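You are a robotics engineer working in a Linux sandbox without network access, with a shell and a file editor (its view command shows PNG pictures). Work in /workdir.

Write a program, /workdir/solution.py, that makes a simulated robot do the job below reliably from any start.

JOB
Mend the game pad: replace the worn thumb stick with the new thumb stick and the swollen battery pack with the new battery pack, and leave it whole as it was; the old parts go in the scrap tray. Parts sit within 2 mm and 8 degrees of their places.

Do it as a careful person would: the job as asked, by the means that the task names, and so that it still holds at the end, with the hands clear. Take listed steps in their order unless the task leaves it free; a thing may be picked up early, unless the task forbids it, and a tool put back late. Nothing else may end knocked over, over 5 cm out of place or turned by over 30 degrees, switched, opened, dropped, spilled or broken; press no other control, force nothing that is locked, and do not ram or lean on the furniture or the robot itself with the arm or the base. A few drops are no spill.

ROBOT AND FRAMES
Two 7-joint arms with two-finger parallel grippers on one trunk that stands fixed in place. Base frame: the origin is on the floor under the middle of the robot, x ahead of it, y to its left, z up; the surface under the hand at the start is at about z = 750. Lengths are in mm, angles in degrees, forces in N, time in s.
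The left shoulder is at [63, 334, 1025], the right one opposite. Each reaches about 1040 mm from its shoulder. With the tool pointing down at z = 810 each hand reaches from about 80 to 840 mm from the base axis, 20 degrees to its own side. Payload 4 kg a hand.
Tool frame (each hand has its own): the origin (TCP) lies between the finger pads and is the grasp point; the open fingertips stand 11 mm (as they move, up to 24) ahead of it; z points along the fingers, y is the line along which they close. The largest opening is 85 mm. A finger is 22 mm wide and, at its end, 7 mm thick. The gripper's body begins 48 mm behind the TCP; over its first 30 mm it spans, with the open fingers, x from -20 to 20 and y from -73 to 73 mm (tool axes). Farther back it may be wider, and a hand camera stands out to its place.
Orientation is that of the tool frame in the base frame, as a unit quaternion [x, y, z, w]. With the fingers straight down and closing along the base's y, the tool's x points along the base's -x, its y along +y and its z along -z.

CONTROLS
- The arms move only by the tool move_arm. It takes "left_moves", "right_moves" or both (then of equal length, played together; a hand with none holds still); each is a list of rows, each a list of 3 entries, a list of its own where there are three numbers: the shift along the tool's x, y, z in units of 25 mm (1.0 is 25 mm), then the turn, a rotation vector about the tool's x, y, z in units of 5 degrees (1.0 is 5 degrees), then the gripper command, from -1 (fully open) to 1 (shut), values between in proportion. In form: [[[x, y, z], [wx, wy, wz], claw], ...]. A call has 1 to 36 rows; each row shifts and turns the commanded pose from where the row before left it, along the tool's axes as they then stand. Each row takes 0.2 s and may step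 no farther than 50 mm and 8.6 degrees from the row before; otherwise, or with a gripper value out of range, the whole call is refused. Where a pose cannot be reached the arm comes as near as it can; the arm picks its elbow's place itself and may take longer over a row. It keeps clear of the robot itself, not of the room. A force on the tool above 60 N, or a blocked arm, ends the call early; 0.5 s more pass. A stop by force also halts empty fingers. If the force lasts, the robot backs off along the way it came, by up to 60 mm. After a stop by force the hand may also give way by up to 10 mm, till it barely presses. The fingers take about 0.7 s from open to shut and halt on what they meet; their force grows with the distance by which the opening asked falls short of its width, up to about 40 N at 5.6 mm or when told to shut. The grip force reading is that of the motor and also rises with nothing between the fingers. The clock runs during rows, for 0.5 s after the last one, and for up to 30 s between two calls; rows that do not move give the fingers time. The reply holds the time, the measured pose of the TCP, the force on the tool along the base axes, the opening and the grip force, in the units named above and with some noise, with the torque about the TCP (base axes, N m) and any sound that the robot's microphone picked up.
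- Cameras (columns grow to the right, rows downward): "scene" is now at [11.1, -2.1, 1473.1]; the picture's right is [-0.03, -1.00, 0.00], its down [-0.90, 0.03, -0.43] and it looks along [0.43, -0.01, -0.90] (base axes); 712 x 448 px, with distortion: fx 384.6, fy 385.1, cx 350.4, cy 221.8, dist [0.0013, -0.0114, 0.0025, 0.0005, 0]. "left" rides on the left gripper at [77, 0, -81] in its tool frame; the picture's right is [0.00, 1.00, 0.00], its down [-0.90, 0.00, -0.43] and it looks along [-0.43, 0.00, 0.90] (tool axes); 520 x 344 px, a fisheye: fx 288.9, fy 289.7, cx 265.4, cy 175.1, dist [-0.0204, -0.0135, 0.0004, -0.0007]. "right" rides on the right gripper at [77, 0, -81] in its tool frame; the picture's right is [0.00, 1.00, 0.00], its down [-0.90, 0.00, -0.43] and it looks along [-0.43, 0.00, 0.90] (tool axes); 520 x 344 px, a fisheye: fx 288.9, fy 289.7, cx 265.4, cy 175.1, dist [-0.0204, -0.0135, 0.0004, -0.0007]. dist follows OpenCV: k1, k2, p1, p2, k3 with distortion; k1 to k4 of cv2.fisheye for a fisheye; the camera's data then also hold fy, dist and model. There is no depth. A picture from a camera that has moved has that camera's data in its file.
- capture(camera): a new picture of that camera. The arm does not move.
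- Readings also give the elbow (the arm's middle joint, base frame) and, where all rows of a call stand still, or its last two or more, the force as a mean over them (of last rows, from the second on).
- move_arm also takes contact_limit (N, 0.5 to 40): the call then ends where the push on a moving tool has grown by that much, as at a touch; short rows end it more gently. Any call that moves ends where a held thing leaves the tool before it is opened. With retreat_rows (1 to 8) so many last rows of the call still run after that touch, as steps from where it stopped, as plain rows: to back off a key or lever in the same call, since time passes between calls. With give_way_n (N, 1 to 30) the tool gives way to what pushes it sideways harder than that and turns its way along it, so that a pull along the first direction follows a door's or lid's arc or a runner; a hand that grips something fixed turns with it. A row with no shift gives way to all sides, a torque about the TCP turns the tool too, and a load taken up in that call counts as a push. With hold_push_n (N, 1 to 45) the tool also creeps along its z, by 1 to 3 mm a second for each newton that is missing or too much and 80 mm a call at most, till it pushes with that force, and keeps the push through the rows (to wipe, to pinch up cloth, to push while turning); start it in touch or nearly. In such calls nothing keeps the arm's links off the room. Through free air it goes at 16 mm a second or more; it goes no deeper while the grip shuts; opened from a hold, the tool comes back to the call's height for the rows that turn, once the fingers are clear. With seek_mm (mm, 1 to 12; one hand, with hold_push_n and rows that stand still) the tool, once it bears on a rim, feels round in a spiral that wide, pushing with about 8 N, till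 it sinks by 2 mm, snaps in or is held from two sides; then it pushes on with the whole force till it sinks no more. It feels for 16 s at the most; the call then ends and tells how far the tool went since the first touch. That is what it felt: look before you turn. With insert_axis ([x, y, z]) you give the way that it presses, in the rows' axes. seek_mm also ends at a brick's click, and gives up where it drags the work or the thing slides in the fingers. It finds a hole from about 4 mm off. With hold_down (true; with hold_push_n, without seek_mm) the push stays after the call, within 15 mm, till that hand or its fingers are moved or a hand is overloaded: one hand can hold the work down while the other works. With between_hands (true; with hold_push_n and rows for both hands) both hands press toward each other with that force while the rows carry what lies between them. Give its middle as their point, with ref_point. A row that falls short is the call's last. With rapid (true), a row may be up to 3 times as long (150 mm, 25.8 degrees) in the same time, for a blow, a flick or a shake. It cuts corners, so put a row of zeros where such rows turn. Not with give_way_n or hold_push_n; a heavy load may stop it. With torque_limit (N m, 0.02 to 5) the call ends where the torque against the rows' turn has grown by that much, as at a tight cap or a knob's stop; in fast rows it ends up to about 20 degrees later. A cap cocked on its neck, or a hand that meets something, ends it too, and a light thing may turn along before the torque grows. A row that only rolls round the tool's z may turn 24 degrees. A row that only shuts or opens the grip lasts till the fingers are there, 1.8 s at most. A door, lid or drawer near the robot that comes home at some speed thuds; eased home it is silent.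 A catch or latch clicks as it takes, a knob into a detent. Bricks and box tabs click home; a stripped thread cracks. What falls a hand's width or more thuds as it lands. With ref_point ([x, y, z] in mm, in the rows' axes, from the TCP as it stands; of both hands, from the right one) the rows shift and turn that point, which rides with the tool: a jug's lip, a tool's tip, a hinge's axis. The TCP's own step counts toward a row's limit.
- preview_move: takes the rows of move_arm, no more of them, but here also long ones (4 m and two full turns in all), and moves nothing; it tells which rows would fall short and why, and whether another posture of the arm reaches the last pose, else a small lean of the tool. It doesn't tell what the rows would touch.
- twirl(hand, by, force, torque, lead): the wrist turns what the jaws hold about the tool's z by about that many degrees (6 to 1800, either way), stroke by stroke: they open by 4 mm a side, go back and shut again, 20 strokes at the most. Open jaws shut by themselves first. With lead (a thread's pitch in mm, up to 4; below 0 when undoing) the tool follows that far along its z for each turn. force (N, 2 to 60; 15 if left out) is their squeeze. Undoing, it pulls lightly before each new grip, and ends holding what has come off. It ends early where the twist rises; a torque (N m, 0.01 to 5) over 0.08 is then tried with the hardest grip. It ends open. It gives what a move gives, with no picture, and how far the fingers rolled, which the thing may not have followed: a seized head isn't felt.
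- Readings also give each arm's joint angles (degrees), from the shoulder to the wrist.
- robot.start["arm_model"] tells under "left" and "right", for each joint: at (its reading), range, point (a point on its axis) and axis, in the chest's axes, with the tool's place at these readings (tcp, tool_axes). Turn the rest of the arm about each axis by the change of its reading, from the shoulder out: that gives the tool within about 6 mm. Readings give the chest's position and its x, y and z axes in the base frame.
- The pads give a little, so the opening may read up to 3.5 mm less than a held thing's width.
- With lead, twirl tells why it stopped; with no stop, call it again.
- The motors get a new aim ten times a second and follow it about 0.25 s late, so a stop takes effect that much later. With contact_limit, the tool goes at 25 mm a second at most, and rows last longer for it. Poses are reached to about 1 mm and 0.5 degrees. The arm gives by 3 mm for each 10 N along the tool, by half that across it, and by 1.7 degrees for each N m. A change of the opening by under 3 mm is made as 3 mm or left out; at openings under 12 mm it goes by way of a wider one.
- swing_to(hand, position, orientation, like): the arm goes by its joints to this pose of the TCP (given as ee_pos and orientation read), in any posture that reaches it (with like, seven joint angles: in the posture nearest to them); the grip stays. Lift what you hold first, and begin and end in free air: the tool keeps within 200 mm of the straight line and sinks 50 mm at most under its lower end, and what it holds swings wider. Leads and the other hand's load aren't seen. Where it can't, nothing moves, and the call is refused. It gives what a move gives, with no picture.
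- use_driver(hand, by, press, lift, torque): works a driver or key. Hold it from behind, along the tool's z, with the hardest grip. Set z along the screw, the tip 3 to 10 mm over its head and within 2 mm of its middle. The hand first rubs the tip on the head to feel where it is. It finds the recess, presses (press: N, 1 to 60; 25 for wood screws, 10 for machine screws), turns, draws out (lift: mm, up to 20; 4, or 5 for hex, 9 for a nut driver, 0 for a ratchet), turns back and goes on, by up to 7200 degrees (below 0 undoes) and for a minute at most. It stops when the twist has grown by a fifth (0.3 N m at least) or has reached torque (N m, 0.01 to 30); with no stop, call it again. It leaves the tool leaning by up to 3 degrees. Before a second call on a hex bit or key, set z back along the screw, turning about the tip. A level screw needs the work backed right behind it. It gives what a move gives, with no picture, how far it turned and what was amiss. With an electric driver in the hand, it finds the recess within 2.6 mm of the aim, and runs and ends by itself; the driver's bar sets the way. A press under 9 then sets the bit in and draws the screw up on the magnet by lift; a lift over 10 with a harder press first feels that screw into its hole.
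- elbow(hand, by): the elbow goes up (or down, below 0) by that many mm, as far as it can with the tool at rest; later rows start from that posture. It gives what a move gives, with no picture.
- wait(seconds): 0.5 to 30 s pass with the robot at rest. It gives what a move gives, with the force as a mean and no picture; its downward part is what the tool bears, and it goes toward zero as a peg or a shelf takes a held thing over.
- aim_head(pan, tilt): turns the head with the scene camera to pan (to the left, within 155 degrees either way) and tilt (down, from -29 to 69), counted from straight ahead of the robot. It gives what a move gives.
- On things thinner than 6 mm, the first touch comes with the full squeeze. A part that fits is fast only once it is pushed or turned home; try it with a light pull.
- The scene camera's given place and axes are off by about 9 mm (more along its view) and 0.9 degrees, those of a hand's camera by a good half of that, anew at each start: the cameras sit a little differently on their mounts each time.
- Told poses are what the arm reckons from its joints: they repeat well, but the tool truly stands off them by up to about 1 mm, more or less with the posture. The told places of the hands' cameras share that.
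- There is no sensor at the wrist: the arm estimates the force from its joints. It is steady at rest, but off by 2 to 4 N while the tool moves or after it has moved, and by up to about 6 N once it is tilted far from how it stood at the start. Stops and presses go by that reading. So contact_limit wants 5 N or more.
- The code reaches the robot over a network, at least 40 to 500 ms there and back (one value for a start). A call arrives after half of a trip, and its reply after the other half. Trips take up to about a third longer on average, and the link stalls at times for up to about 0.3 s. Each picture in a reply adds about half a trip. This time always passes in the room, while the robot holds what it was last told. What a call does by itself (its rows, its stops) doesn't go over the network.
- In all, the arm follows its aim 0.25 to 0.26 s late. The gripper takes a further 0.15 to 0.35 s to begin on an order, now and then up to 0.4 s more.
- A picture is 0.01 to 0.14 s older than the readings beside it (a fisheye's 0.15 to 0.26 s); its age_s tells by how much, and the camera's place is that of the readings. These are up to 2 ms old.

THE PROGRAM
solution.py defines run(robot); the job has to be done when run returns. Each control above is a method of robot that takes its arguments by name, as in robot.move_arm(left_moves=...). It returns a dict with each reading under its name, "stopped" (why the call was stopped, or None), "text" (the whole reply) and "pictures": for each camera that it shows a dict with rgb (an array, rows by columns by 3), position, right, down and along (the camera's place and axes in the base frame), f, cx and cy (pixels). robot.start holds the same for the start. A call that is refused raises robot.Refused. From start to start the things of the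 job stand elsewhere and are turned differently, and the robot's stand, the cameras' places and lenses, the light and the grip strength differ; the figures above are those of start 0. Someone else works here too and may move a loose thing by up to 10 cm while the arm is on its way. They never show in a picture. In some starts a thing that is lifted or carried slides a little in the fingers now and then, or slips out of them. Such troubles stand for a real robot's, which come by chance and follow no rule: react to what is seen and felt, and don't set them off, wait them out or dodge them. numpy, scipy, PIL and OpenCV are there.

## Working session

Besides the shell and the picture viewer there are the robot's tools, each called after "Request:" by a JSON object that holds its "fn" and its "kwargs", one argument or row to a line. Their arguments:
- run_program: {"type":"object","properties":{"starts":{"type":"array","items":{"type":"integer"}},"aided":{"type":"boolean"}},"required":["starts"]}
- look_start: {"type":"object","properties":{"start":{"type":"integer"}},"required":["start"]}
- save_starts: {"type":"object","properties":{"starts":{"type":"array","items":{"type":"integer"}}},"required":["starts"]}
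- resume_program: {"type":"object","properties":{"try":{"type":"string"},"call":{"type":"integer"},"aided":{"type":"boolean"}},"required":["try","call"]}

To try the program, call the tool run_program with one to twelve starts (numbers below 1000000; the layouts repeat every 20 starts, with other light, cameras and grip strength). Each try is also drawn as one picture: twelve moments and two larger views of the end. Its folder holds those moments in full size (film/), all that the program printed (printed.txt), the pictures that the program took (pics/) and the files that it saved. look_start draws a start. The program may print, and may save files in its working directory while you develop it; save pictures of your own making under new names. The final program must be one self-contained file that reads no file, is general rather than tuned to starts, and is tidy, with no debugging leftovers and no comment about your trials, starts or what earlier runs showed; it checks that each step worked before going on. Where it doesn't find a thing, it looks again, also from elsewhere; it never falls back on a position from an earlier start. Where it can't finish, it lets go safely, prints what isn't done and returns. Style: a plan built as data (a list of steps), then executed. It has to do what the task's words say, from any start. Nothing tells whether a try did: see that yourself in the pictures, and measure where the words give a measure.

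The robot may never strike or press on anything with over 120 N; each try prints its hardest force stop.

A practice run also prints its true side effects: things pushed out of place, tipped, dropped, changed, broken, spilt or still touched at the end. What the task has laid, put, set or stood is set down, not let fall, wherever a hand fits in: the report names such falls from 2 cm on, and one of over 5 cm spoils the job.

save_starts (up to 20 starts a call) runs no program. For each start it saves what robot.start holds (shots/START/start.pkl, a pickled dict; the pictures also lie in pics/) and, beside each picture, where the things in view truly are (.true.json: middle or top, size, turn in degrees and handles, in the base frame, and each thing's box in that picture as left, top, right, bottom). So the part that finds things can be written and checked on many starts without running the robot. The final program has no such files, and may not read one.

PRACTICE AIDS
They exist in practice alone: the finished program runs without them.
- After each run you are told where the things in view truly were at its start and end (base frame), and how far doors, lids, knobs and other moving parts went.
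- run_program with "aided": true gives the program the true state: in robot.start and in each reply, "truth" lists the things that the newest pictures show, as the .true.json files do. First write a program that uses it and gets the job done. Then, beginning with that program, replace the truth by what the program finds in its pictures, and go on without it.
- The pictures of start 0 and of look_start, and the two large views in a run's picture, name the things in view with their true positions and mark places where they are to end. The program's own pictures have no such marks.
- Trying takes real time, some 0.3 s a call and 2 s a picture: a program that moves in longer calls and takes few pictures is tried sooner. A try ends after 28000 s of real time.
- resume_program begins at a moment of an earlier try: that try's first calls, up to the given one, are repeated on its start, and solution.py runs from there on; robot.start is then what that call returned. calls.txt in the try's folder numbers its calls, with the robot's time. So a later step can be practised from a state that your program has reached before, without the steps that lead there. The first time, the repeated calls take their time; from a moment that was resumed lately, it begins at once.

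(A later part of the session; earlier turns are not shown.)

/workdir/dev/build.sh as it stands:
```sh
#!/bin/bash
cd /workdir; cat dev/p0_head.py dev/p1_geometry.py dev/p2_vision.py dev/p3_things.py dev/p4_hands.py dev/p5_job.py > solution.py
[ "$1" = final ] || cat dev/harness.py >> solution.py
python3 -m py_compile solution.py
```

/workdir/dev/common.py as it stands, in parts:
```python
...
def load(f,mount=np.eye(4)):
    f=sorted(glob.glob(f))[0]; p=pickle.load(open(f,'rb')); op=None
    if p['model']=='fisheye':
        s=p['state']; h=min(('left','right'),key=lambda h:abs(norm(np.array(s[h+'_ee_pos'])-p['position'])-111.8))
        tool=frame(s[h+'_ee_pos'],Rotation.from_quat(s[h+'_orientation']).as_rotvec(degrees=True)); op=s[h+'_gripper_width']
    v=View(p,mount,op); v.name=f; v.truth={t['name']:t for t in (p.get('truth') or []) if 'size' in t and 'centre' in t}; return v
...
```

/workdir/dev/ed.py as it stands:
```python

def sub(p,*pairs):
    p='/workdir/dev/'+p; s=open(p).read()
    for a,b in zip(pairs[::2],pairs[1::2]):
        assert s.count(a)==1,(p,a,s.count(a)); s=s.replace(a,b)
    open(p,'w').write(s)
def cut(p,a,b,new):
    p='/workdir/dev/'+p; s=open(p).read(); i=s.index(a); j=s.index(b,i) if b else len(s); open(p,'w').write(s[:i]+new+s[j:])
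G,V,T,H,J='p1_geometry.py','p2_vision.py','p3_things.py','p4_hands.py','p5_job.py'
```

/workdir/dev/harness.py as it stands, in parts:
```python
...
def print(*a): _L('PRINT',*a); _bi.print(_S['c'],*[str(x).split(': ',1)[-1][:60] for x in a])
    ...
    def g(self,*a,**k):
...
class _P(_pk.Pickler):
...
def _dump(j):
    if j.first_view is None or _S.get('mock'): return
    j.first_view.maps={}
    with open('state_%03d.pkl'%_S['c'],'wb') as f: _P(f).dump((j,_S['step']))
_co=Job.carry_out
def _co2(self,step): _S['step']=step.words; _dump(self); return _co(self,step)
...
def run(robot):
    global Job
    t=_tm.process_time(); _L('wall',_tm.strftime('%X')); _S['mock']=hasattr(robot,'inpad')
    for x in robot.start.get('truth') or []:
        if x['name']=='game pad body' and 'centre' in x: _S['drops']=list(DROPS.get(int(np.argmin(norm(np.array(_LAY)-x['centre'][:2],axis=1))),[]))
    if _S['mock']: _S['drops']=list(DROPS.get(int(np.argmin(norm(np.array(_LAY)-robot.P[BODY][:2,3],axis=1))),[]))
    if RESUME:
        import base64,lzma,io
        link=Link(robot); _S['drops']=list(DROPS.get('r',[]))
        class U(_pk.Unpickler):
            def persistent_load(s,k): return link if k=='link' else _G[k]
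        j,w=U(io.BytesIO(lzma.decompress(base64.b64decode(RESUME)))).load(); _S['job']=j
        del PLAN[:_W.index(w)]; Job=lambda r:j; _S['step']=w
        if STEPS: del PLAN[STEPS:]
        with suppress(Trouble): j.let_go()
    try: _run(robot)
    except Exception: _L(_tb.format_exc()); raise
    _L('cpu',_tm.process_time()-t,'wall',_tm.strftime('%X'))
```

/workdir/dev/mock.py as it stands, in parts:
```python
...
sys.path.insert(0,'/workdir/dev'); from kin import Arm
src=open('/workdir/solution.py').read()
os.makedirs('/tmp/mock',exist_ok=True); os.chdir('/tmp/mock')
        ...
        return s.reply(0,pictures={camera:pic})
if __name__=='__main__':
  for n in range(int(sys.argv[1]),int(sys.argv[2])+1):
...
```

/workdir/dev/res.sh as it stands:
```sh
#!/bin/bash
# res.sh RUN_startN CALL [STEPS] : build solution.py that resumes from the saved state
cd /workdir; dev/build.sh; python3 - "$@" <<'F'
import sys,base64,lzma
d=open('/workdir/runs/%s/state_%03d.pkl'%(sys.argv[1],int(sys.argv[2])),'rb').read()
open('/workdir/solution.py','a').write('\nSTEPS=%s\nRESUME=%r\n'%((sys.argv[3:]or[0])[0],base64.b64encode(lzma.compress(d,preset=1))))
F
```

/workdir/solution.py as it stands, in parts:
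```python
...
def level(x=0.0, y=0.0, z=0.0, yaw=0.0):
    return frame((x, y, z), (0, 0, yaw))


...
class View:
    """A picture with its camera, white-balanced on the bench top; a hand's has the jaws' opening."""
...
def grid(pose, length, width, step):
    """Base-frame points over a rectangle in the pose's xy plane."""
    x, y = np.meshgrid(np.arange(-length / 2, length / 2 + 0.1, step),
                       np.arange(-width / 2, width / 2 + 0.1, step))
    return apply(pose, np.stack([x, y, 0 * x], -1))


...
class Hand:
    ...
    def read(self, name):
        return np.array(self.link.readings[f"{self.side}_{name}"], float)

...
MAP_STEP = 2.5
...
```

Request:
{"fn": "run_program", "kwargs": {
  "starts": [0,1,2,3,4,5,9,10,11,13,16,19],
  "aided": true
}}

```text
start 0: the program crashed; ended at 0 s after 0 calls; force stops 0; side effects: none; picture: runs/018_start0/film.png
truly, at the start (base frame, mm): game pad body middle [394.0, 47.0, 759.0], turned -64.0 degrees; battery pack middle [284.0, 225.0, 754.0], turned 107.0 degrees; thumb stick middle [393.0, 262.0, 763.0], turned -17.0 degrees; face shell middle [394.0, 47.0, 772.0], turned -64.0 degrees; worn thumb stick middle [375.0, 84.0, 777.0], turned -64.0 degrees; scrap tray top [350.0, -155.0, 754.0], turned -90.0 degrees; heating plate plug middle [555.0, -130.0, 783.0], turned 90.0 degrees; toothbrush middle [545.0, 360.0, 758.0], turned 94.0 degrees; cleaning sponge middle [550.0, 500.0, 761.0]; scrap tray middle [350.0, -155.0, 764.0], turned -90.0 degrees; spare battery middle [630.0, 355.0, 752.0], turned 85.0 degrees; spare battery middle [635.0, 480.0, 752.0], turned 94.0 degrees; small plastic cup middle [648.0, 550.0, 770.0], turned 90.0 degrees; heating plate cord middle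 [662.0, -65.0, 762.0]; alcohol pad tin middle [555.0, 595.0, 757.0], turned 90.0 degrees; lid middle [638.0, 677.0, 860.0], turned -90.0 degrees
truly, at the end (base frame, mm): game pad body middle [394.0, 47.0, 759.0], turned -64.0 degrees; battery pack middle [284.0, 225.0, 754.0], turned 107.0 degrees; thumb stick middle [393.0, 262.0, 763.0], turned -17.0 degrees; face shell middle [394.0, 47.0, 772.0], turned -64.0 degrees; worn thumb stick middle [375.0, 84.0, 777.0], turned -64.0 degrees; scrap tray top [350.0, -155.0, 754.0], turned -90.0 degrees; heating plate plug middle [555.0, -130.0, 783.0], turned 90.0 degrees; toothbrush middle [545.0, 360.0, 758.0], turned 94.0 degrees; cleaning sponge middle [550.0, 500.0, 761.0]; scrap tray middle [350.0, -155.0, 764.0], turned -90.0 degrees; spare battery middle [630.0, 355.0, 752.0], turned 85.0 degrees; spare battery middle [635.0, 480.0, 752.0], turned 94.0 degrees; small plastic cup middle [648.0, 550.0, 770.0], turned 90.0 degrees; heating plate cord middle [662.0, -65.0, 762.0]; alcohol pad tin middle [555.0, 595.0, 757.0], turned 90.0 degrees; lid middle [638.0, 677.0, 860.0], turned -90.0 degrees
Traceback (most recent call last):
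  File "solution.py", line 1601, in run
    if _S['mock']: _S['drops']=list(DROPS.get(int(np.argmin(norm(np.array(_LAY)-robot.P[BODY][:2,3],axis=1))),[]))
                                                                                ~~~~~~~^^^^^^
TypeError: 'function' object is not subscriptable

start 1: the program crashed; ended at 0 s after 0 calls; force stops 0; side effects: none; picture: runs/018_start1/film.png
truly, at the start (base frame, mm): game pad body middle [455.0, 15.0, 759.0], turned -129.0 degrees; battery pack middle [366.0, 168.0, 754.0], turned 69.0 degrees; thumb stick middle [311.0, 132.0, 763.0], turned -121.0 degrees; face shell middle [455.0, 15.0, 772.0], turned -129.0 degrees; worn thumb stick middle [481.0, 47.0, 777.0], turned -129.0 degrees; scrap tray top [350.0, -205.0, 754.0], turned -90.0 degrees; heating plate plug middle [555.0, -180.0, 783.0], turned 90.0 degrees; scrap tray middle [350.0, -205.0, 764.0], turned -90.0 degrees; toothbrush middle [545.0, 310.0, 758.0], turned 94.0 degrees; spare battery middle [630.0, 305.0, 752.0], turned 85.0 degrees; cleaning sponge middle [550.0, 450.0, 761.0]; heating plate middle [640.0, 100.0, 790.0], turned 90.0 degrees; heating plate cord middle [662.0, -115.0, 762.0]; spare battery middle [635.0, 430.0, 752.0], turned 94.0 degrees; small plastic cup middle [648.0, 500.0, 770.0], turned 90.0 degrees; alcohol pad tin middle [555.0, 545.0, 757.0], turned 90.0 degrees
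truly, at the end (base frame, mm): game pad body middle [455.0, 15.0, 759.0], turned -129.0 degrees; battery pack middle [366.0, 168.0, 754.0], turned 69.0 degrees; thumb stick middle [311.0, 132.0, 763.0], turned -121.0 degrees; face shell middle [455.0, 15.0, 772.0], turned -129.0 degrees; worn thumb stick middle [481.0, 47.0, 777.0], turned -129.0 degrees; scrap tray top [350.0, -205.0, 754.0], turned -90.0 degrees; heating plate plug middle [555.0, -180.0, 783.0], turned 90.0 degrees; scrap tray middle [350.0, -205.0, 764.0], turned -90.0 degrees; toothbrush middle [545.0, 310.0, 758.0], turned 94.0 degrees; spare battery middle [630.0, 305.0, 752.0], turned 85.0 degrees; cleaning sponge middle [550.0, 450.0, 761.0]; heating plate middle [640.0, 100.0, 790.0], turned 90.0 degrees; heating plate cord middle [662.0, -115.0, 762.0]; spare battery middle [635.0, 430.0, 752.0], turned 94.0 degrees; small plastic cup middle [648.0, 500.0, 770.0], turned 90.0 degrees; alcohol pad tin middle [555.0, 545.0, 757.0], turned 90.0 degrees
Traceback (most recent call last):
  File "solution.py", line 1601, in run
    if _S['mock']: _S['drops']=list(DROPS.get(int(np.argmin(norm(np.array(_LAY)-robot.P[BODY][:2,3],axis=1))),[]))
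                                                                                ~~~~~~~^^^^^^
TypeError: 'function' object is not subscriptable

start 2: the program crashed; ended at 0 s after 0 calls; force stops 0; side effects: none; picture: runs/018_start2/film.png
truly, at the start (base frame, mm): game pad body middle [462.0, -4.0, 759.0], turned -122.0 degrees; battery pack middle [477.0, 153.0, 754.0], turned 171.0 degrees; thumb stick middle [388.0, 209.0, 763.0], turned -149.0 degrees; face shell middle [462.0, -4.0, 772.0], turned -122.0 degrees; worn thumb stick middle [484.0, 31.0, 777.0], turned -122.0 degrees; scrap tray top [350.0, -205.0, 754.0], turned -90.0 degrees; toothbrush middle [545.0, 310.0, 758.0], turned 94.0 degrees; heating plate plug middle [555.0, -180.0, 783.0], turned 90.0 degrees; spare battery middle [630.0, 305.0, 752.0], turned 85.0 degrees; heating plate middle [640.0, 100.0, 790.0], turned 90.0 degrees; scrap tray middle [350.0, -205.0, 764.0], turned -90.0 degrees; cleaning sponge middle [550.0, 450.0, 761.0]; spare battery middle [635.0, 430.0, 752.0], turned 94.0 degrees; heating plate cord middle [662.0, -115.0, 762.0]; small plastic cup middle [648.0, 500.0, 770.0], turned 90.0 degrees; alcohol pad tin middle [555.0, 545.0, 757.0], turned 90.0 degrees
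truly, at the end (base frame, mm): game pad body middle [462.0, -4.0, 759.0], turned -122.0 degrees; battery pack middle [477.0, 153.0, 754.0], turned 171.0 degrees; thumb stick middle [388.0, 209.0, 763.0], turned -149.0 degrees; face shell middle [462.0, -4.0, 772.0], turned -122.0 degrees; worn thumb stick middle [484.0, 31.0, 777.0], turned -122.0 degrees; scrap tray top [350.0, -205.0, 754.0], turned -90.0 degrees; toothbrush middle [545.0, 310.0, 758.0], turned 94.0 degrees; heating plate plug middle [555.0, -180.0, 783.0], turned 90.0 degrees; spare battery middle [630.0, 305.0, 752.0], turned 85.0 degrees; heating plate middle [640.0, 100.0, 790.0], turned 90.0 degrees; scrap tray middle [350.0, -205.0, 764.0], turned -90.0 degrees; cleaning sponge middle [550.0, 450.0, 761.0]; spare battery middle [635.0, 430.0, 752.0], turned 94.0 degrees; heating plate cord middle [662.0, -115.0, 762.0]; small plastic cup middle [648.0, 500.0, 770.0], turned 90.0 degrees; alcohol pad tin middle [555.0, 545.0, 757.0], turned 90.0 degrees
Traceback (most recent call last):
  File "solution.py", line 1601, in run
    if _S['mock']: _S['drops']=list(DROPS.get(int(np.argmin(norm(np.array(_LAY)-robot.P[BODY][:2,3],axis=1))),[]))
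                                                                                ~~~~~~~^^^^^^
TypeError: 'function' object is not subscriptable

start 3: the program crashed; ended at 0 s after 0 calls; force stops 0; side effects: none; picture: runs/018_start3/film.png
truly, at the start (base frame, mm): game pad body middle [505.0, -119.0, 759.0], turned -102.0 degrees; battery pack middle [387.0, 45.0, 754.0], turned -141.0 degrees; thumb stick middle [392.0, 136.0, 763.0], turned 172.0 degrees; face shell middle [505.0, -119.0, 772.0], turned -102.0 degrees; worn thumb stick middle [514.0, -79.0, 777.0], turned -102.0 degrees; scrap tray top [329.0, -73.0, 754.0], turned -17.0 degrees; heating plate plug middle [555.0, -280.0, 783.0], turned 90.0 degrees; heating plate cord middle [662.0, -215.0, 762.0]; toothbrush middle [545.0, 210.0, 758.0], turned 94.0 degrees; heating plate middle [640.0, 0.0, 790.0], turned 90.0 degrees; spare battery middle [630.0, 205.0, 752.0], turned 85.0 degrees; scrap tray middle [329.0, -73.0, 764.0], turned -17.0 degrees; cleaning sponge middle [550.0, 350.0, 761.0]; spare battery middle [635.0, 330.0, 752.0], turned 94.0 degrees; small plastic cup middle [648.0, 400.0, 770.0], turned 90.0 degrees
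truly, at the end (base frame, mm): game pad body middle [505.0, -119.0, 759.0], turned -102.0 degrees; battery pack middle [387.0, 45.0, 754.0], turned -141.0 degrees; thumb stick middle [392.0, 136.0, 763.0], turned 172.0 degrees; face shell middle [505.0, -119.0, 772.0], turned -102.0 degrees; worn thumb stick middle [514.0, -79.0, 777.0], turned -102.0 degrees; scrap tray top [329.0, -73.0, 754.0], turned -17.0 degrees; heating plate plug middle [555.0, -280.0, 783.0], turned 90.0 degrees; heating plate cord middle [662.0, -215.0, 762.0]; toothbrush middle [545.0, 210.0, 758.0], turned 94.0 degrees; heating plate middle [640.0, 0.0, 790.0], turned 90.0 degrees; spare battery middle [630.0, 205.0, 752.0], turned 85.0 degrees; scrap tray middle [329.0, -73.0, 764.0], turned -17.0 degrees; cleaning sponge middle [550.0, 350.0, 761.0]; spare battery middle [635.0, 330.0, 752.0], turned 94.0 degrees; small plastic cup middle [648.0, 400.0, 770.0], turned 90.0 degrees
Traceback (most recent call last):
  File "solution.py", line 1601, in run
    if _S['mock']: _S['drops']=list(DROPS.get(int(np.argmin(norm(np.array(_LAY)-robot.P[BODY][:2,3],axis=1))),[]))
                                                                                ~~~~~~~^^^^^^
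TypeError: 'function' object is not subscriptable

start 4: the program crashed; ended at 0 s after 0 calls; force stops 0; side effects: none; picture: runs/018_start4/film.png
truly, at the start (base frame, mm): game pad body middle [372.0, 19.0, 759.0], turned -45.0 degrees; battery pack middle [250.0, 172.0, 754.0], turned 74.0 degrees; thumb stick middle [438.0, 300.0, 763.0], turned -124.0 degrees; face shell middle [372.0, 19.0, 772.0], turned -45.0 degrees; worn thumb stick middle [342.0, 48.0, 777.0], turned -45.0 degrees; scrap tray top [300.0, -155.0, 754.0], turned -90.0 degrees; heating plate plug middle [505.0, -130.0, 783.0], turned 90.0 degrees; heating plate cord middle [612.0, -65.0, 762.0]; scrap tray middle [300.0, -155.0, 764.0], turned -90.0 degrees; heating plate middle [590.0, 150.0, 790.0], turned 90.0 degrees; toothbrush middle [495.0, 360.0, 758.0], turned 94.0 degrees; spare battery middle [580.0, 355.0, 752.0], turned 85.0 degrees; cleaning sponge middle [500.0, 500.0, 761.0]
truly, at the end (base frame, mm): game pad body middle [372.0, 19.0, 759.0], turned -45.0 degrees; battery pack middle [250.0, 172.0, 754.0], turned 74.0 degrees; thumb stick middle [438.0, 300.0, 763.0], turned -124.0 degrees; face shell middle [372.0, 19.0, 772.0], turned -45.0 degrees; worn thumb stick middle [342.0, 48.0, 777.0], turned -45.0 degrees; scrap tray top [300.0, -155.0, 754.0], turned -90.0 degrees; heating plate plug middle [505.0, -130.0, 783.0], turned 90.0 degrees; heating plate cord middle [612.0, -65.0, 762.0]; scrap tray middle [300.0, -155.0, 764.0], turned -90.0 degrees; heating plate middle [590.0, 150.0, 790.0], turned 90.0 degrees; toothbrush middle [495.0, 360.0, 758.0], turned 94.0 degrees; spare battery middle [580.0, 355.0, 752.0], turned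 85.0 degrees; cleaning sponge middle [500.0, 500.0, 761.0]
Traceback (most recent call last):
  File "solution.py", line 1601, in run
    if _S['mock']: _S['drops']=list(DROPS.get(int(np.argmin(norm(np.array(_LAY)-robot.P[BODY][:2,3],axis=1))),[]))
                                                                                ~~~~~~~^^^^^^
TypeError: 'function' object is not subscriptable

start 5: the program crashed; ended at 0 s after 0 calls; force stops 0; side effects: none; picture: runs/018_start5/film.png
truly, at the start (base frame, mm): game pad body middle [340.0, -13.0, 759.0], turned -68.0 degrees; battery pack middle [500.0, 42.0, 754.0], turned -73.0 degrees; thumb stick middle [416.0, 118.0, 763.0], turned 37.0 degrees; face shell middle [340.0, -13.0, 772.0], turned -68.0 degrees; worn thumb stick middle [325.0, 25.0, 777.0], turned -68.0 degrees; scrap tray top [350.0, -255.0, 754.0], turned -90.0 degrees; heating plate plug middle [555.0, -230.0, 783.0], turned 90.0 degrees; heating plate cord middle [662.0, -165.0, 762.0]; scrap tray middle [350.0, -255.0, 764.0], turned -90.0 degrees; toothbrush middle [545.0, 260.0, 758.0], turned 94.0 degrees; heating plate middle [640.0, 50.0, 790.0], turned 90.0 degrees; spare battery middle [630.0, 255.0, 752.0], turned 85.0 degrees; cleaning sponge middle [550.0, 400.0, 761.0]; spare battery middle [635.0, 380.0, 752.0], turned 94.0 degrees
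truly, at the end (base frame, mm): game pad body middle [340.0, -13.0, 759.0], turned -68.0 degrees; battery pack middle [500.0, 42.0, 754.0], turned -73.0 degrees; thumb stick middle [416.0, 118.0, 763.0], turned 37.0 degrees; face shell middle [340.0, -13.0, 772.0], turned -68.0 degrees; worn thumb stick middle [325.0, 25.0, 777.0], turned -68.0 degrees; scrap tray top [350.0, -255.0, 754.0], turned -90.0 degrees; heating plate plug middle [555.0, -230.0, 783.0], turned 90.0 degrees; heating plate cord middle [662.0, -165.0, 762.0]; scrap tray middle [350.0, -255.0, 764.0], turned -90.0 degrees; toothbrush middle [545.0, 260.0, 758.0], turned 94.0 degrees; heating plate middle [640.0, 50.0, 790.0], turned 90.0 degrees; spare battery middle [630.0, 255.0, 752.0], turned 85.0 degrees; cleaning sponge middle [550.0, 400.0, 761.0]; spare battery middle [635.0, 380.0, 752.0], turned 94.0 degrees
Traceback (most recent call last):
  File "solution.py", line 1601, in run
    if _S['mock']: _S['drops']=list(DROPS.get(int(np.argmin(norm(np.array(_LAY)-robot.P[BODY][:2,3],axis=1))),[]))
                                                                                ~~~~~~~^^^^^^
TypeError: 'function' object is not subscriptable

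start 9: the program crashed; ended at 0 s after 0 calls; force stops 0; side effects: none; picture: runs/018_start9/film.png
truly, at the start (base frame, mm): game pad body middle [426.0, 91.0, 759.0], turned -139.0 degrees; battery pack middle [403.0, 247.0, 754.0], turned -140.0 degrees; thumb stick middle [331.0, 304.0, 763.0], turned 163.0 degrees; face shell middle [426.0, 91.0, 772.0], turned -139.0 degrees; worn thumb stick middle [457.0, 117.0, 777.0], turned -139.0 degrees; scrap tray top [350.0, -105.0, 754.0], turned -90.0 degrees; heating plate plug middle [555.0, -80.0, 783.0], turned 90.0 degrees; toothbrush middle [545.0, 410.0, 758.0], turned 94.0 degrees; cleaning sponge middle [550.0, 550.0, 761.0]; scrap tray middle [350.0, -105.0, 764.0], turned -90.0 degrees; spare battery middle [630.0, 405.0, 752.0], turned 85.0 degrees; spare battery middle [635.0, 530.0, 752.0], turned 94.0 degrees; small plastic cup middle [648.0, 600.0, 770.0], turned 90.0 degrees; heating plate cord middle [662.0, -15.0, 762.0]; alcohol pad tin middle [555.0, 645.0, 757.0], turned 90.0 degrees; heating plate middle [640.0, 200.0, 790.0], turned 90.0 degrees
truly, at the end (base frame, mm): game pad body middle [426.0, 91.0, 759.0], turned -139.0 degrees; battery pack middle [403.0, 247.0, 754.0], turned -140.0 degrees; thumb stick middle [331.0, 304.0, 763.0], turned 163.0 degrees; face shell middle [426.0, 91.0, 772.0], turned -139.0 degrees; worn thumb stick middle [457.0, 117.0, 777.0], turned -139.0 degrees; scrap tray top [350.0, -105.0, 754.0], turned -90.0 degrees; heating plate plug middle [555.0, -80.0, 783.0], turned 90.0 degrees; toothbrush middle [545.0, 410.0, 758.0], turned 94.0 degrees; cleaning sponge middle [550.0, 550.0, 761.0]; scrap tray middle [350.0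, -105.0, 764.0], turned -90.0 degrees; spare battery middle [630.0, 405.0, 752.0], turned 85.0 degrees; spare battery middle [635.0, 530.0, 752.0], turned 94.0 degrees; small plastic cup middle [648.0, 600.0, 770.0], turned 90.0 degrees; heating plate cord middle [662.0, -15.0, 762.0]; alcohol pad tin middle [555.0, 645.0, 757.0], turned 90.0 degrees; heating plate middle [640.0, 200.0, 790.0], turned 90.0 degrees
Traceback (most recent call last):
  File "solution.py", line 1601, in run
    if _S['mock']: _S['drops']=list(DROPS.get(int(np.argmin(norm(np.array(_LAY)-robot.P[BODY][:2,3],axis=1))),[]))
                                                                                ~~~~~~~^^^^^^
TypeError: 'function' object is not subscriptable

start 10: the program crashed; ended at 0 s after 0 calls; force stops 0; side effects: none; picture: runs/018_start10/film.png
truly, at the start (base frame, mm): game pad body middle [382.0, 30.0, 759.0], turned -48.0 degrees; battery pack middle [325.0, 155.0, 754.0], turned 7.0 degrees; thumb stick middle [354.0, 251.0, 763.0], turned 159.0 degrees; face shell middle [382.0, 30.0, 772.0], turned -48.0 degrees; worn thumb stick middle [354.0, 61.0, 777.0], turned -48.0 degrees; scrap tray top [350.0, -155.0, 754.0], turned -90.0 degrees; heating plate plug middle [555.0, -130.0, 783.0], turned 90.0 degrees; heating plate middle [640.0, 150.0, 790.0], turned 90.0 degrees; toothbrush middle [545.0, 360.0, 758.0], turned 94.0 degrees; heating plate cord middle [662.0, -65.0, 762.0]; spare battery middle [630.0, 355.0, 752.0], turned 85.0 degrees; scrap tray middle [350.0, -155.0, 764.0], turned -90.0 degrees; cleaning sponge middle [550.0, 500.0, 761.0]; spare battery middle [635.0, 480.0, 752.0], turned 94.0 degrees; small plastic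 cup middle [648.0, 550.0, 770.0], turned 90.0 degrees; job sheet middle [836.0, 360.0, 752.0], its own corners [[895.0, 295.0, 750.0], [916.0, 397.0, 752.0], [778.0, 425.0, 752.0], [757.0, 323.0, 752.0]], 100% lying open
truly, at the end (base frame, mm): game pad body middle [382.0, 30.0, 759.0], turned -48.0 degrees; battery pack middle [325.0, 155.0, 754.0], turned 7.0 degrees; thumb stick middle [354.0, 251.0, 763.0], turned 159.0 degrees; face shell middle [382.0, 30.0, 772.0], turned -48.0 degrees; worn thumb stick middle [354.0, 61.0, 777.0], turned -48.0 degrees; scrap tray top [350.0, -155.0, 754.0], turned -90.0 degrees; heating plate plug middle [555.0, -130.0, 783.0], turned 90.0 degrees; heating plate middle [640.0, 150.0, 790.0], turned 90.0 degrees; toothbrush middle [545.0, 360.0, 758.0], turned 94.0 degrees; heating plate cord middle [662.0, -65.0, 762.0]; spare battery middle [630.0, 355.0, 752.0], turned 85.0 degrees; scrap tray middle [350.0, -155.0, 764.0], turned -90.0 degrees; cleaning sponge middle [550.0, 500.0, 761.0]; spare battery middle [635.0, 480.0, 752.0], turned 94.0 degrees; small plastic cup middle [648.0, 550.0, 770.0], turned 90.0 degrees; job sheet middle [836.0, 360.0, 752.0], its own corners [[895.0, 295.0, 750.0], [916.0, 397.0, 752.0], [778.0, 425.0, 752.0], [757.0, 323.0, 752.0]], 100% lying open
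Traceback (most recent call last):
  File "solution.py", line 1601, in run
    if _S['mock']: _S['drops']=list(DROPS.get(int(np.argmin(norm(np.array(_LAY)-robot.P[BODY][:2,3],axis=1))),[]))
                                                                                ~~~~~~~^^^^^^
TypeError: 'function' object is not subscriptable

start 11: the program crashed; ended at 0 s after 0 calls; force stops 0; side effects: none; picture: runs/018_start11/film.png
truly, at the start (base frame, mm): game pad body middle [438.0, 58.0, 759.0], turned -136.0 degrees; battery pack middle [497.0, 211.0, 754.0], turned -35.0 degrees; thumb stick middle [397.0, 269.0, 763.0], turned -10.0 degrees; face shell middle [438.0, 58.0, 772.0], turned -136.0 degrees; worn thumb stick middle [467.0, 86.0, 777.0], turned -136.0 degrees; scrap tray top [350.0, -155.0, 754.0], turned -90.0 degrees; toothbrush middle [545.0, 360.0, 758.0], turned 94.0 degrees; spare battery middle [630.0, 355.0, 752.0], turned 85.0 degrees; cleaning sponge middle [550.0, 500.0, 761.0]; spare battery middle [635.0, 480.0, 752.0], turned 94.0 degrees; heating plate plug middle [555.0, -130.0, 783.0], turned 90.0 degrees; heating plate middle [640.0, 150.0, 790.0], turned 90.0 degrees; small plastic cup middle [648.0, 550.0, 770.0], turned 90.0 degrees; scrap tray middle [350.0, -155.0, 764.0], turned -90.0 degrees; alcohol pad tin middle [555.0, 595.0, 757.0], turned 90.0 degrees; big plastic cup middle [650.0, 611.0, 785.0], turned 90.0 degrees
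truly, at the end (base frame, mm): game pad body middle [438.0, 58.0, 759.0], turned -136.0 degrees; battery pack middle [497.0, 211.0, 754.0], turned -35.0 degrees; thumb stick middle [397.0, 269.0, 763.0], turned -10.0 degrees; face shell middle [438.0, 58.0, 772.0], turned -136.0 degrees; worn thumb stick middle [467.0, 86.0, 777.0], turned -136.0 degrees; scrap tray top [350.0, -155.0, 754.0], turned -90.0 degrees; toothbrush middle [545.0, 360.0, 758.0], turned 94.0 degrees; spare battery middle [630.0, 355.0, 752.0], turned 85.0 degrees; cleaning sponge middle [550.0, 500.0, 761.0]; spare battery middle [635.0, 480.0, 752.0], turned 94.0 degrees; heating plate plug middle [555.0, -130.0, 783.0], turned 90.0 degrees; heating plate middle [640.0, 150.0, 790.0], turned 90.0 degrees; small plastic cup middle [648.0, 550.0, 770.0], turned 90.0 degrees; scrap tray middle [350.0, -155.0, 764.0], turned -90.0 degrees; alcohol pad tin middle [555.0, 595.0, 757.0], turned 90.0 degrees; big plastic cup middle [650.0, 611.0, 785.0], turned 90.0 degrees
Traceback (most recent call last):
  File "solution.py", line 1601, in run
    if _S['mock']: _S['drops']=list(DROPS.get(int(np.argmin(norm(np.array(_LAY)-robot.P[BODY][:2,3],axis=1))),[]))
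                                                                                ~~~~~~~^^^^^^
TypeError: 'function' object is not subscriptable

start 13: the program crashed; ended at 0 s after 0 calls; force stops 0; side effects: none; picture: runs/018_start13/film.png
truly, at the start (base frame, mm): game pad body middle [421.0, -30.0, 759.0], turned -132.0 degrees; battery pack middle [501.0, 104.0, 754.0], turned 163.0 degrees; thumb stick middle [422.0, 162.0, 763.0], turned -30.0 degrees; face shell middle [421.0, -30.0, 772.0], turned -132.0 degrees; worn thumb stick middle [448.0, 0.0, 777.0], turned -132.0 degrees; scrap tray top [350.0, -205.0, 754.0], turned -90.0 degrees; heating plate middle [640.0, 100.0, 790.0], turned 90.0 degrees; toothbrush middle [545.0, 310.0, 758.0], turned 94.0 degrees; spare battery middle [630.0, 305.0, 752.0], turned 85.0 degrees; heating plate plug middle [555.0, -180.0, 783.0], turned 90.0 degrees; scrap tray middle [350.0, -205.0, 764.0], turned -90.0 degrees; cleaning sponge middle [550.0, 450.0, 761.0]; spare battery middle [635.0, 430.0, 752.0], turned 94.0 degrees; heating plate cord middle [662.0, -115.0, 762.0]; small plastic cup middle [648.0, 500.0, 770.0], turned 90.0 degrees; job sheet middle [836.0, 310.0, 752.0], its own corners [[894.0, 245.0, 750.0], [915.0, 348.0, 752.0], [778.0, 376.0, 752.0], [757.0, 273.0, 752.0]], 100% lying open
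truly, at the end (base frame, mm): game pad body middle [421.0, -30.0, 759.0], turned -132.0 degrees; battery pack middle [501.0, 104.0, 754.0], turned 163.0 degrees; thumb stick middle [422.0, 162.0, 763.0], turned -30.0 degrees; face shell middle [421.0, -30.0, 772.0], turned -132.0 degrees; worn thumb stick middle [448.0, 0.0, 777.0], turned -132.0 degrees; scrap tray top [350.0, -205.0, 754.0], turned -90.0 degrees; heating plate middle [640.0, 100.0, 790.0], turned 90.0 degrees; toothbrush middle [545.0, 310.0, 758.0], turned 94.0 degrees; spare battery middle [630.0, 305.0, 752.0], turned 85.0 degrees; heating plate plug middle [555.0, -180.0, 783.0], turned 90.0 degrees; scrap tray middle [350.0, -205.0, 764.0], turned -90.0 degrees; cleaning sponge middle [550.0, 450.0, 761.0]; spare battery middle [635.0, 430.0, 752.0], turned 94.0 degrees; heating plate cord middle [662.0, -115.0, 762.0]; small plastic cup middle [648.0, 500.0, 770.0], turned 90.0 degrees; job sheet middle [836.0, 310.0, 752.0], its own corners [[894.0, 245.0, 750.0], [915.0, 348.0, 752.0], [778.0, 376.0, 752.0], [757.0, 273.0, 752.0]], 100% lying open
Traceback (most recent call last):
  File "solution.py", line 1601, in run
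    if _S['mock']: _S['drops']=list(DROPS.get(int(np.argmin(norm(np.array(_LAY)-robot.P[BODY][:2,3],axis=1))),[]))
                                                                                ~~~~~~~^^^^^^
TypeError: 'function' object is not subscriptable

start 16: the program crashed; ended at 0 s after 0 calls; force stops 0; side effects: none; picture: runs/018_start16/film.png
truly, at the start (base frame, mm): game pad body middle [344.0, 73.0, 759.0], turned -137.0 degrees; battery pack middle [496.0, 243.0, 754.0], turned 26.0 degrees; thumb stick middle [329.0, 222.0, 763.0], turned 82.0 degrees; face shell middle [344.0, 73.0, 772.0], turned -137.0 degrees; worn thumb stick middle [374.0, 101.0, 777.0], turned -137.0 degrees; scrap tray top [350.0, -105.0, 754.0], turned -90.0 degrees; heating plate plug middle [555.0, -80.0, 783.0], turned 90.0 degrees; toothbrush middle [545.0, 410.0, 758.0], turned 94.0 degrees; heating plate middle [640.0, 200.0, 790.0], turned 90.0 degrees; spare battery middle [630.0, 405.0, 752.0], turned 85.0 degrees; heating plate cord middle [662.0, -15.0, 762.0]; scrap tray middle [350.0, -105.0, 764.0], turned -90.0 degrees; cleaning sponge middle [550.0, 550.0, 761.0]; spare battery middle [635.0, 530.0, 752.0], turned 94.0 degrees; small plastic cup middle [648.0, 600.0, 770.0], turned 90.0 degrees; alcohol pad tin middle [555.0, 645.0, 757.0], turned 90.0 degrees
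truly, at the end (base frame, mm): game pad body middle [344.0, 73.0, 759.0], turned -137.0 degrees; battery pack middle [496.0, 243.0, 754.0], turned 26.0 degrees; thumb stick middle [329.0, 222.0, 763.0], turned 82.0 degrees; face shell middle [344.0, 73.0, 772.0], turned -137.0 degrees; worn thumb stick middle [374.0, 101.0, 777.0], turned -137.0 degrees; scrap tray top [350.0, -105.0, 754.0], turned -90.0 degrees; heating plate plug middle [555.0, -80.0, 783.0], turned 90.0 degrees; toothbrush middle [545.0, 410.0, 758.0], turned 94.0 degrees; heating plate middle [640.0, 200.0, 790.0], turned 90.0 degrees; spare battery middle [630.0, 405.0, 752.0], turned 85.0 degrees; heating plate cord middle [662.0, -15.0, 762.0]; scrap tray middle [350.0, -105.0, 764.0], turned -90.0 degrees; cleaning sponge middle [550.0, 550.0, 761.0]; spare battery middle [635.0, 530.0, 752.0], turned 94.0 degrees; small plastic cup middle [648.0, 600.0, 770.0], turned 90.0 degrees; alcohol pad tin middle [555.0, 645.0, 757.0], turned 90.0 degrees
Traceback (most recent call last):
  File "solution.py", line 1601, in run
    if _S['mock']: _S['drops']=list(DROPS.get(int(np.argmin(norm(np.array(_LAY)-robot.P[BODY][:2,3],axis=1))),[]))
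                                                                                ~~~~~~~^^^^^^
TypeError: 'function' object is not subscriptable

start 19: the program crashed; ended at 0 s after 0 calls; force stops 0; side effects: none; picture: runs/018_start19/film.png
truly, at the start (base frame, mm): game pad body middle [357.0, 70.0, 759.0], turned -123.0 degrees; battery pack middle [359.0, 288.0, 754.0], turned -10.0 degrees; thumb stick middle [343.0, 219.0, 763.0], turned -153.0 degrees; face shell middle [357.0, 70.0, 772.0], turned -123.0 degrees; worn thumb stick middle [379.0, 104.0, 777.0], turned -123.0 degrees; scrap tray top [350.0, -105.0, 754.0], turned -90.0 degrees; scrap tray middle [350.0, -105.0, 764.0], turned -90.0 degrees; toothbrush middle [545.0, 410.0, 758.0], turned 94.0 degrees; heating plate plug middle [555.0, -80.0, 783.0], turned 90.0 degrees; spare battery middle [630.0, 405.0, 752.0], turned 85.0 degrees; cleaning sponge middle [550.0, 550.0, 761.0]; spare battery middle [635.0, 530.0, 752.0], turned 94.0 degrees; heating plate middle [640.0, 200.0, 790.0], turned 90.0 degrees; small plastic cup middle [648.0, 600.0, 770.0], turned 90.0 degrees; alcohol pad tin middle [555.0, 645.0, 757.0], turned 90.0 degrees; lid middle [638.0, 727.0, 860.0], turned -90.0 degrees
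truly, at the end (base frame, mm): game pad body middle [357.0, 70.0, 759.0], turned -123.0 degrees; battery pack middle [359.0, 288.0, 754.0], turned -10.0 degrees; thumb stick middle [343.0, 219.0, 763.0], turned -153.0 degrees; face shell middle [357.0, 70.0, 772.0], turned -123.0 degrees; worn thumb stick middle [379.0, 104.0, 777.0], turned -123.0 degrees; scrap tray top [350.0, -105.0, 754.0], turned -90.0 degrees; scrap tray middle [350.0, -105.0, 764.0], turned -90.0 degrees; toothbrush middle [545.0, 410.0, 758.0], turned 94.0 degrees; heating plate plug middle [555.0, -80.0, 783.0], turned 90.0 degrees; spare battery middle [630.0, 405.0, 752.0], turned 85.0 degrees; cleaning sponge middle [550.0, 550.0, 761.0]; spare battery middle [635.0, 530.0, 752.0], turned 94.0 degrees; heating plate middle [640.0, 200.0, 790.0], turned 90.0 degrees; small plastic cup middle [648.0, 600.0, 770.0], turned 90.0 degrees; alcohol pad tin middle [555.0, 645.0, 757.0], turned 90.0 degrees; lid middle [638.0, 727.0, 860.0], turned -90.0 degrees
Traceback (most recent call last):
  File "solution.py", line 1601, in run
    if _S['mock']: _S['drops']=list(DROPS.get(int(np.argmin(norm(np.array(_LAY)-robot.P[BODY][:2,3],axis=1))),[]))
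                                                                                ~~~~~~~^^^^^^
TypeError: 'function' object is not subscriptable
```

```bash
cd /workdir; sed -i "s/hasattr(robot,'inpad')/type(robot).__name__=='Mock'/" dev/harness.py solution.py; tail -3 solution.py > dev/dropsA.py; python3 - <<'E'
# smoke test of the state dump and resume path, loaded the way the real runner loads it
import runpy,sys,os
sys.argv=['x']; g={}; exec(open('/workdir/dev/mock.py').read().split("if __name__")[0],g)
class R(g['Mock']):
    def reply(s,*a,**k):
        if s.n>50: raise KeyboardInterrupt
        return super().reply(*a,**k)
try: runpy.run_path('/workdir/solution.py')['run'](R(1))
except KeyboardInterrupt: print([(f,os.path.getsize(f)) for f in os.listdir('.') if f.startswith('state')])
E
```

```text
[('state_045.pkl', 7045042), ('state_021.pkl', 7044641)]
```

```bash
cd /workdir; python3 - <<'E'
exec(open('/workdir/dev/ed.py').read())
sub('harness.py','''    j.first_view.maps={}
    with open('state_%03d.pkl'%_S['c'],'wb') as f: _P(f).dump((j,_S['step']))
''','''    import copy; k=copy.copy(j); k.first_view=k.map_points=k.map_bare=None
    if not _S.get('based'): _S['based']=1; _pk.dump((dict(j.first_view.picture),j.first_view.pose,j.map_bare),open('base.pkl','wb'))
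    with open('state_%03d.pkl'%_S['c'],'wb') as f: _P(f).dump((k,_S['step']))
''','''        j,w=U(io.BytesIO(lzma.decompress(base64.b64decode(RESUME)))).load(); _S['job']=j
''','''        f=io.BytesIO(lzma.decompress(base64.b64decode(RESUME))); j,w=U(f).load(); _S['job']=j
        pic,pose,j.map_bare=_pk.load(f); j.first_view=View(pic,np.eye(4)); j.first_view.pose=pose; j.map_points=grid(level(400,80,j.bench),560,1000,MAP_STEP)
''')
sub('res.sh',"""'rb').read()\n""","""'rb').read()+open('/workdir/runs/%s/base.pkl'%sys.argv[1],'rb').read()\n""")
E
cat > dev/smoke.py <<'E'
import runpy,sys,os
sys.argv=['x']; g={}; exec(open('/workdir/dev/mock.py').read().split("if __name__")[0],g)
class R(g['Mock']):
    def reply(s,*a,**k):
        if s.n>260: raise KeyboardInterrupt
        return super().reply(*a,**k)
try: runpy.run_path('/workdir/solution.py')['run'](R(1))
except KeyboardInterrupt: print('cut')
E
dev/build.sh; cat dev/dropsA.py >> solution.py; python3 dev/smoke.py
```

```text
186 The game pad is mended.
```

```bash
cd /workdir && ls && wc -l dev/p*.py solution.py && tail -30 solution.py && python3 dev/smoke.py 2>&1 | tail -5
```

```text
__pycache__
dev
pics
runs
shots
solution.py
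start0
    16 dev/p0_head.py
    79 dev/p1_geometry.py
   317 dev/p2_vision.py
   166 dev/p3_things.py
   273 dev/p4_hands.py
   650 dev/p5_job.py
  1618 solution.py
  3119 total
                with suppress(Trouble): h.move(a@Q,settle=1)
            h.set_jaws(h.grip.width+16)
            h.move(raised(a,18),settle=1); h.set_jaws(0); h.check_load()
    return _carry(self,place)
Job.carry=_carry2
_LAY=[(394,47),(455,15),(462,-4),(505,-119),(372,19),(340,-13),(330,-57),(426,81),(409,32),(426,91),(382,30),(438,58),(434,38),(421,-30),(295,-68),(469,88),(344,73),(440,143),(488,92),(357,70)]
DROPS={}; RESUME=None
_run=run
def run(robot):
    global Job
    t=_tm.process_time(); _L('wall',_tm.strftime('%X')); _S['mock']=type(robot).__name__=='Mock'
    for x in robot.start.get('truth') or []:
        if x['name']=='game pad body' and 'centre' in x: _S['drops']=list(DROPS.get(int(np.argmin(norm(np.array(_LAY)-x['centre'][:2],axis=1))),[]))
    if _S['mock']: _S['drops']=list(DROPS.get(int(np.argmin(norm(np.array(_LAY)-robot.P[BODY][:2,3],axis=1))),[]))
    if RESUME:
        import base64,lzma,io
        link=Link(robot); _S['drops']=list(DROPS.get('r',[]))
        class U(_pk.Unpickler):
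            def persistent_load(s,k): return link if k=='link' else _G[k]
        f=io.BytesIO(lzma.decompress(base64.b64decode(RESUME))); j,w=U(f).load(); _S['job']=j
        pic,pose,j.map_bare=_pk.load(f); j.first_view=View(pic,np.eye(4)); j.first_view.pose=pose; j.map_points=grid(level(400,80,j.bench),560,1000,MAP_STEP)
        del PLAN[:_W.index(w)]; Job=lambda r:j; _S['step']=w
        if STEPS: del PLAN[STEPS:]
        with suppress(Trouble): j.let_go()
    try: _run(robot)
    except Exception: _L(_tb.format_exc()); raise
    _L('cpu',_tm.process_time()-t,'wall',_tm.strftime('%X'))
DROPS={0:[('ns',1,.4,65),('np',2,.5,0)],1:[('ns',2,1,0),('np',2,1,0),('cb',2,1,0),('sb',2,1,0)],2:[('ns',1,1,65),('np',1,1,30)],3:[('ns',2,.5,65),('np',2,.8,20)],
4:[('ns',2,.9,65),('cb',1,.3,65)],5:[('ws',1,.2,0),('sp',1,.3,0)],9:[('ws',1,.6,65),('sp',1,.7,0)],10:[('co',1,.1,0),('cb',2,.6,0)],11:[('so',1,.1,0),('sb',1,.9,0)],
13:[('so',1,.45,0),('sb',2,.6,0)],16:[('co',1,.6,65),('ns',1,.5,65)],19:[('ws',1,0,65),('sp',1,0,0)]}
186 The game pad is mended.
```

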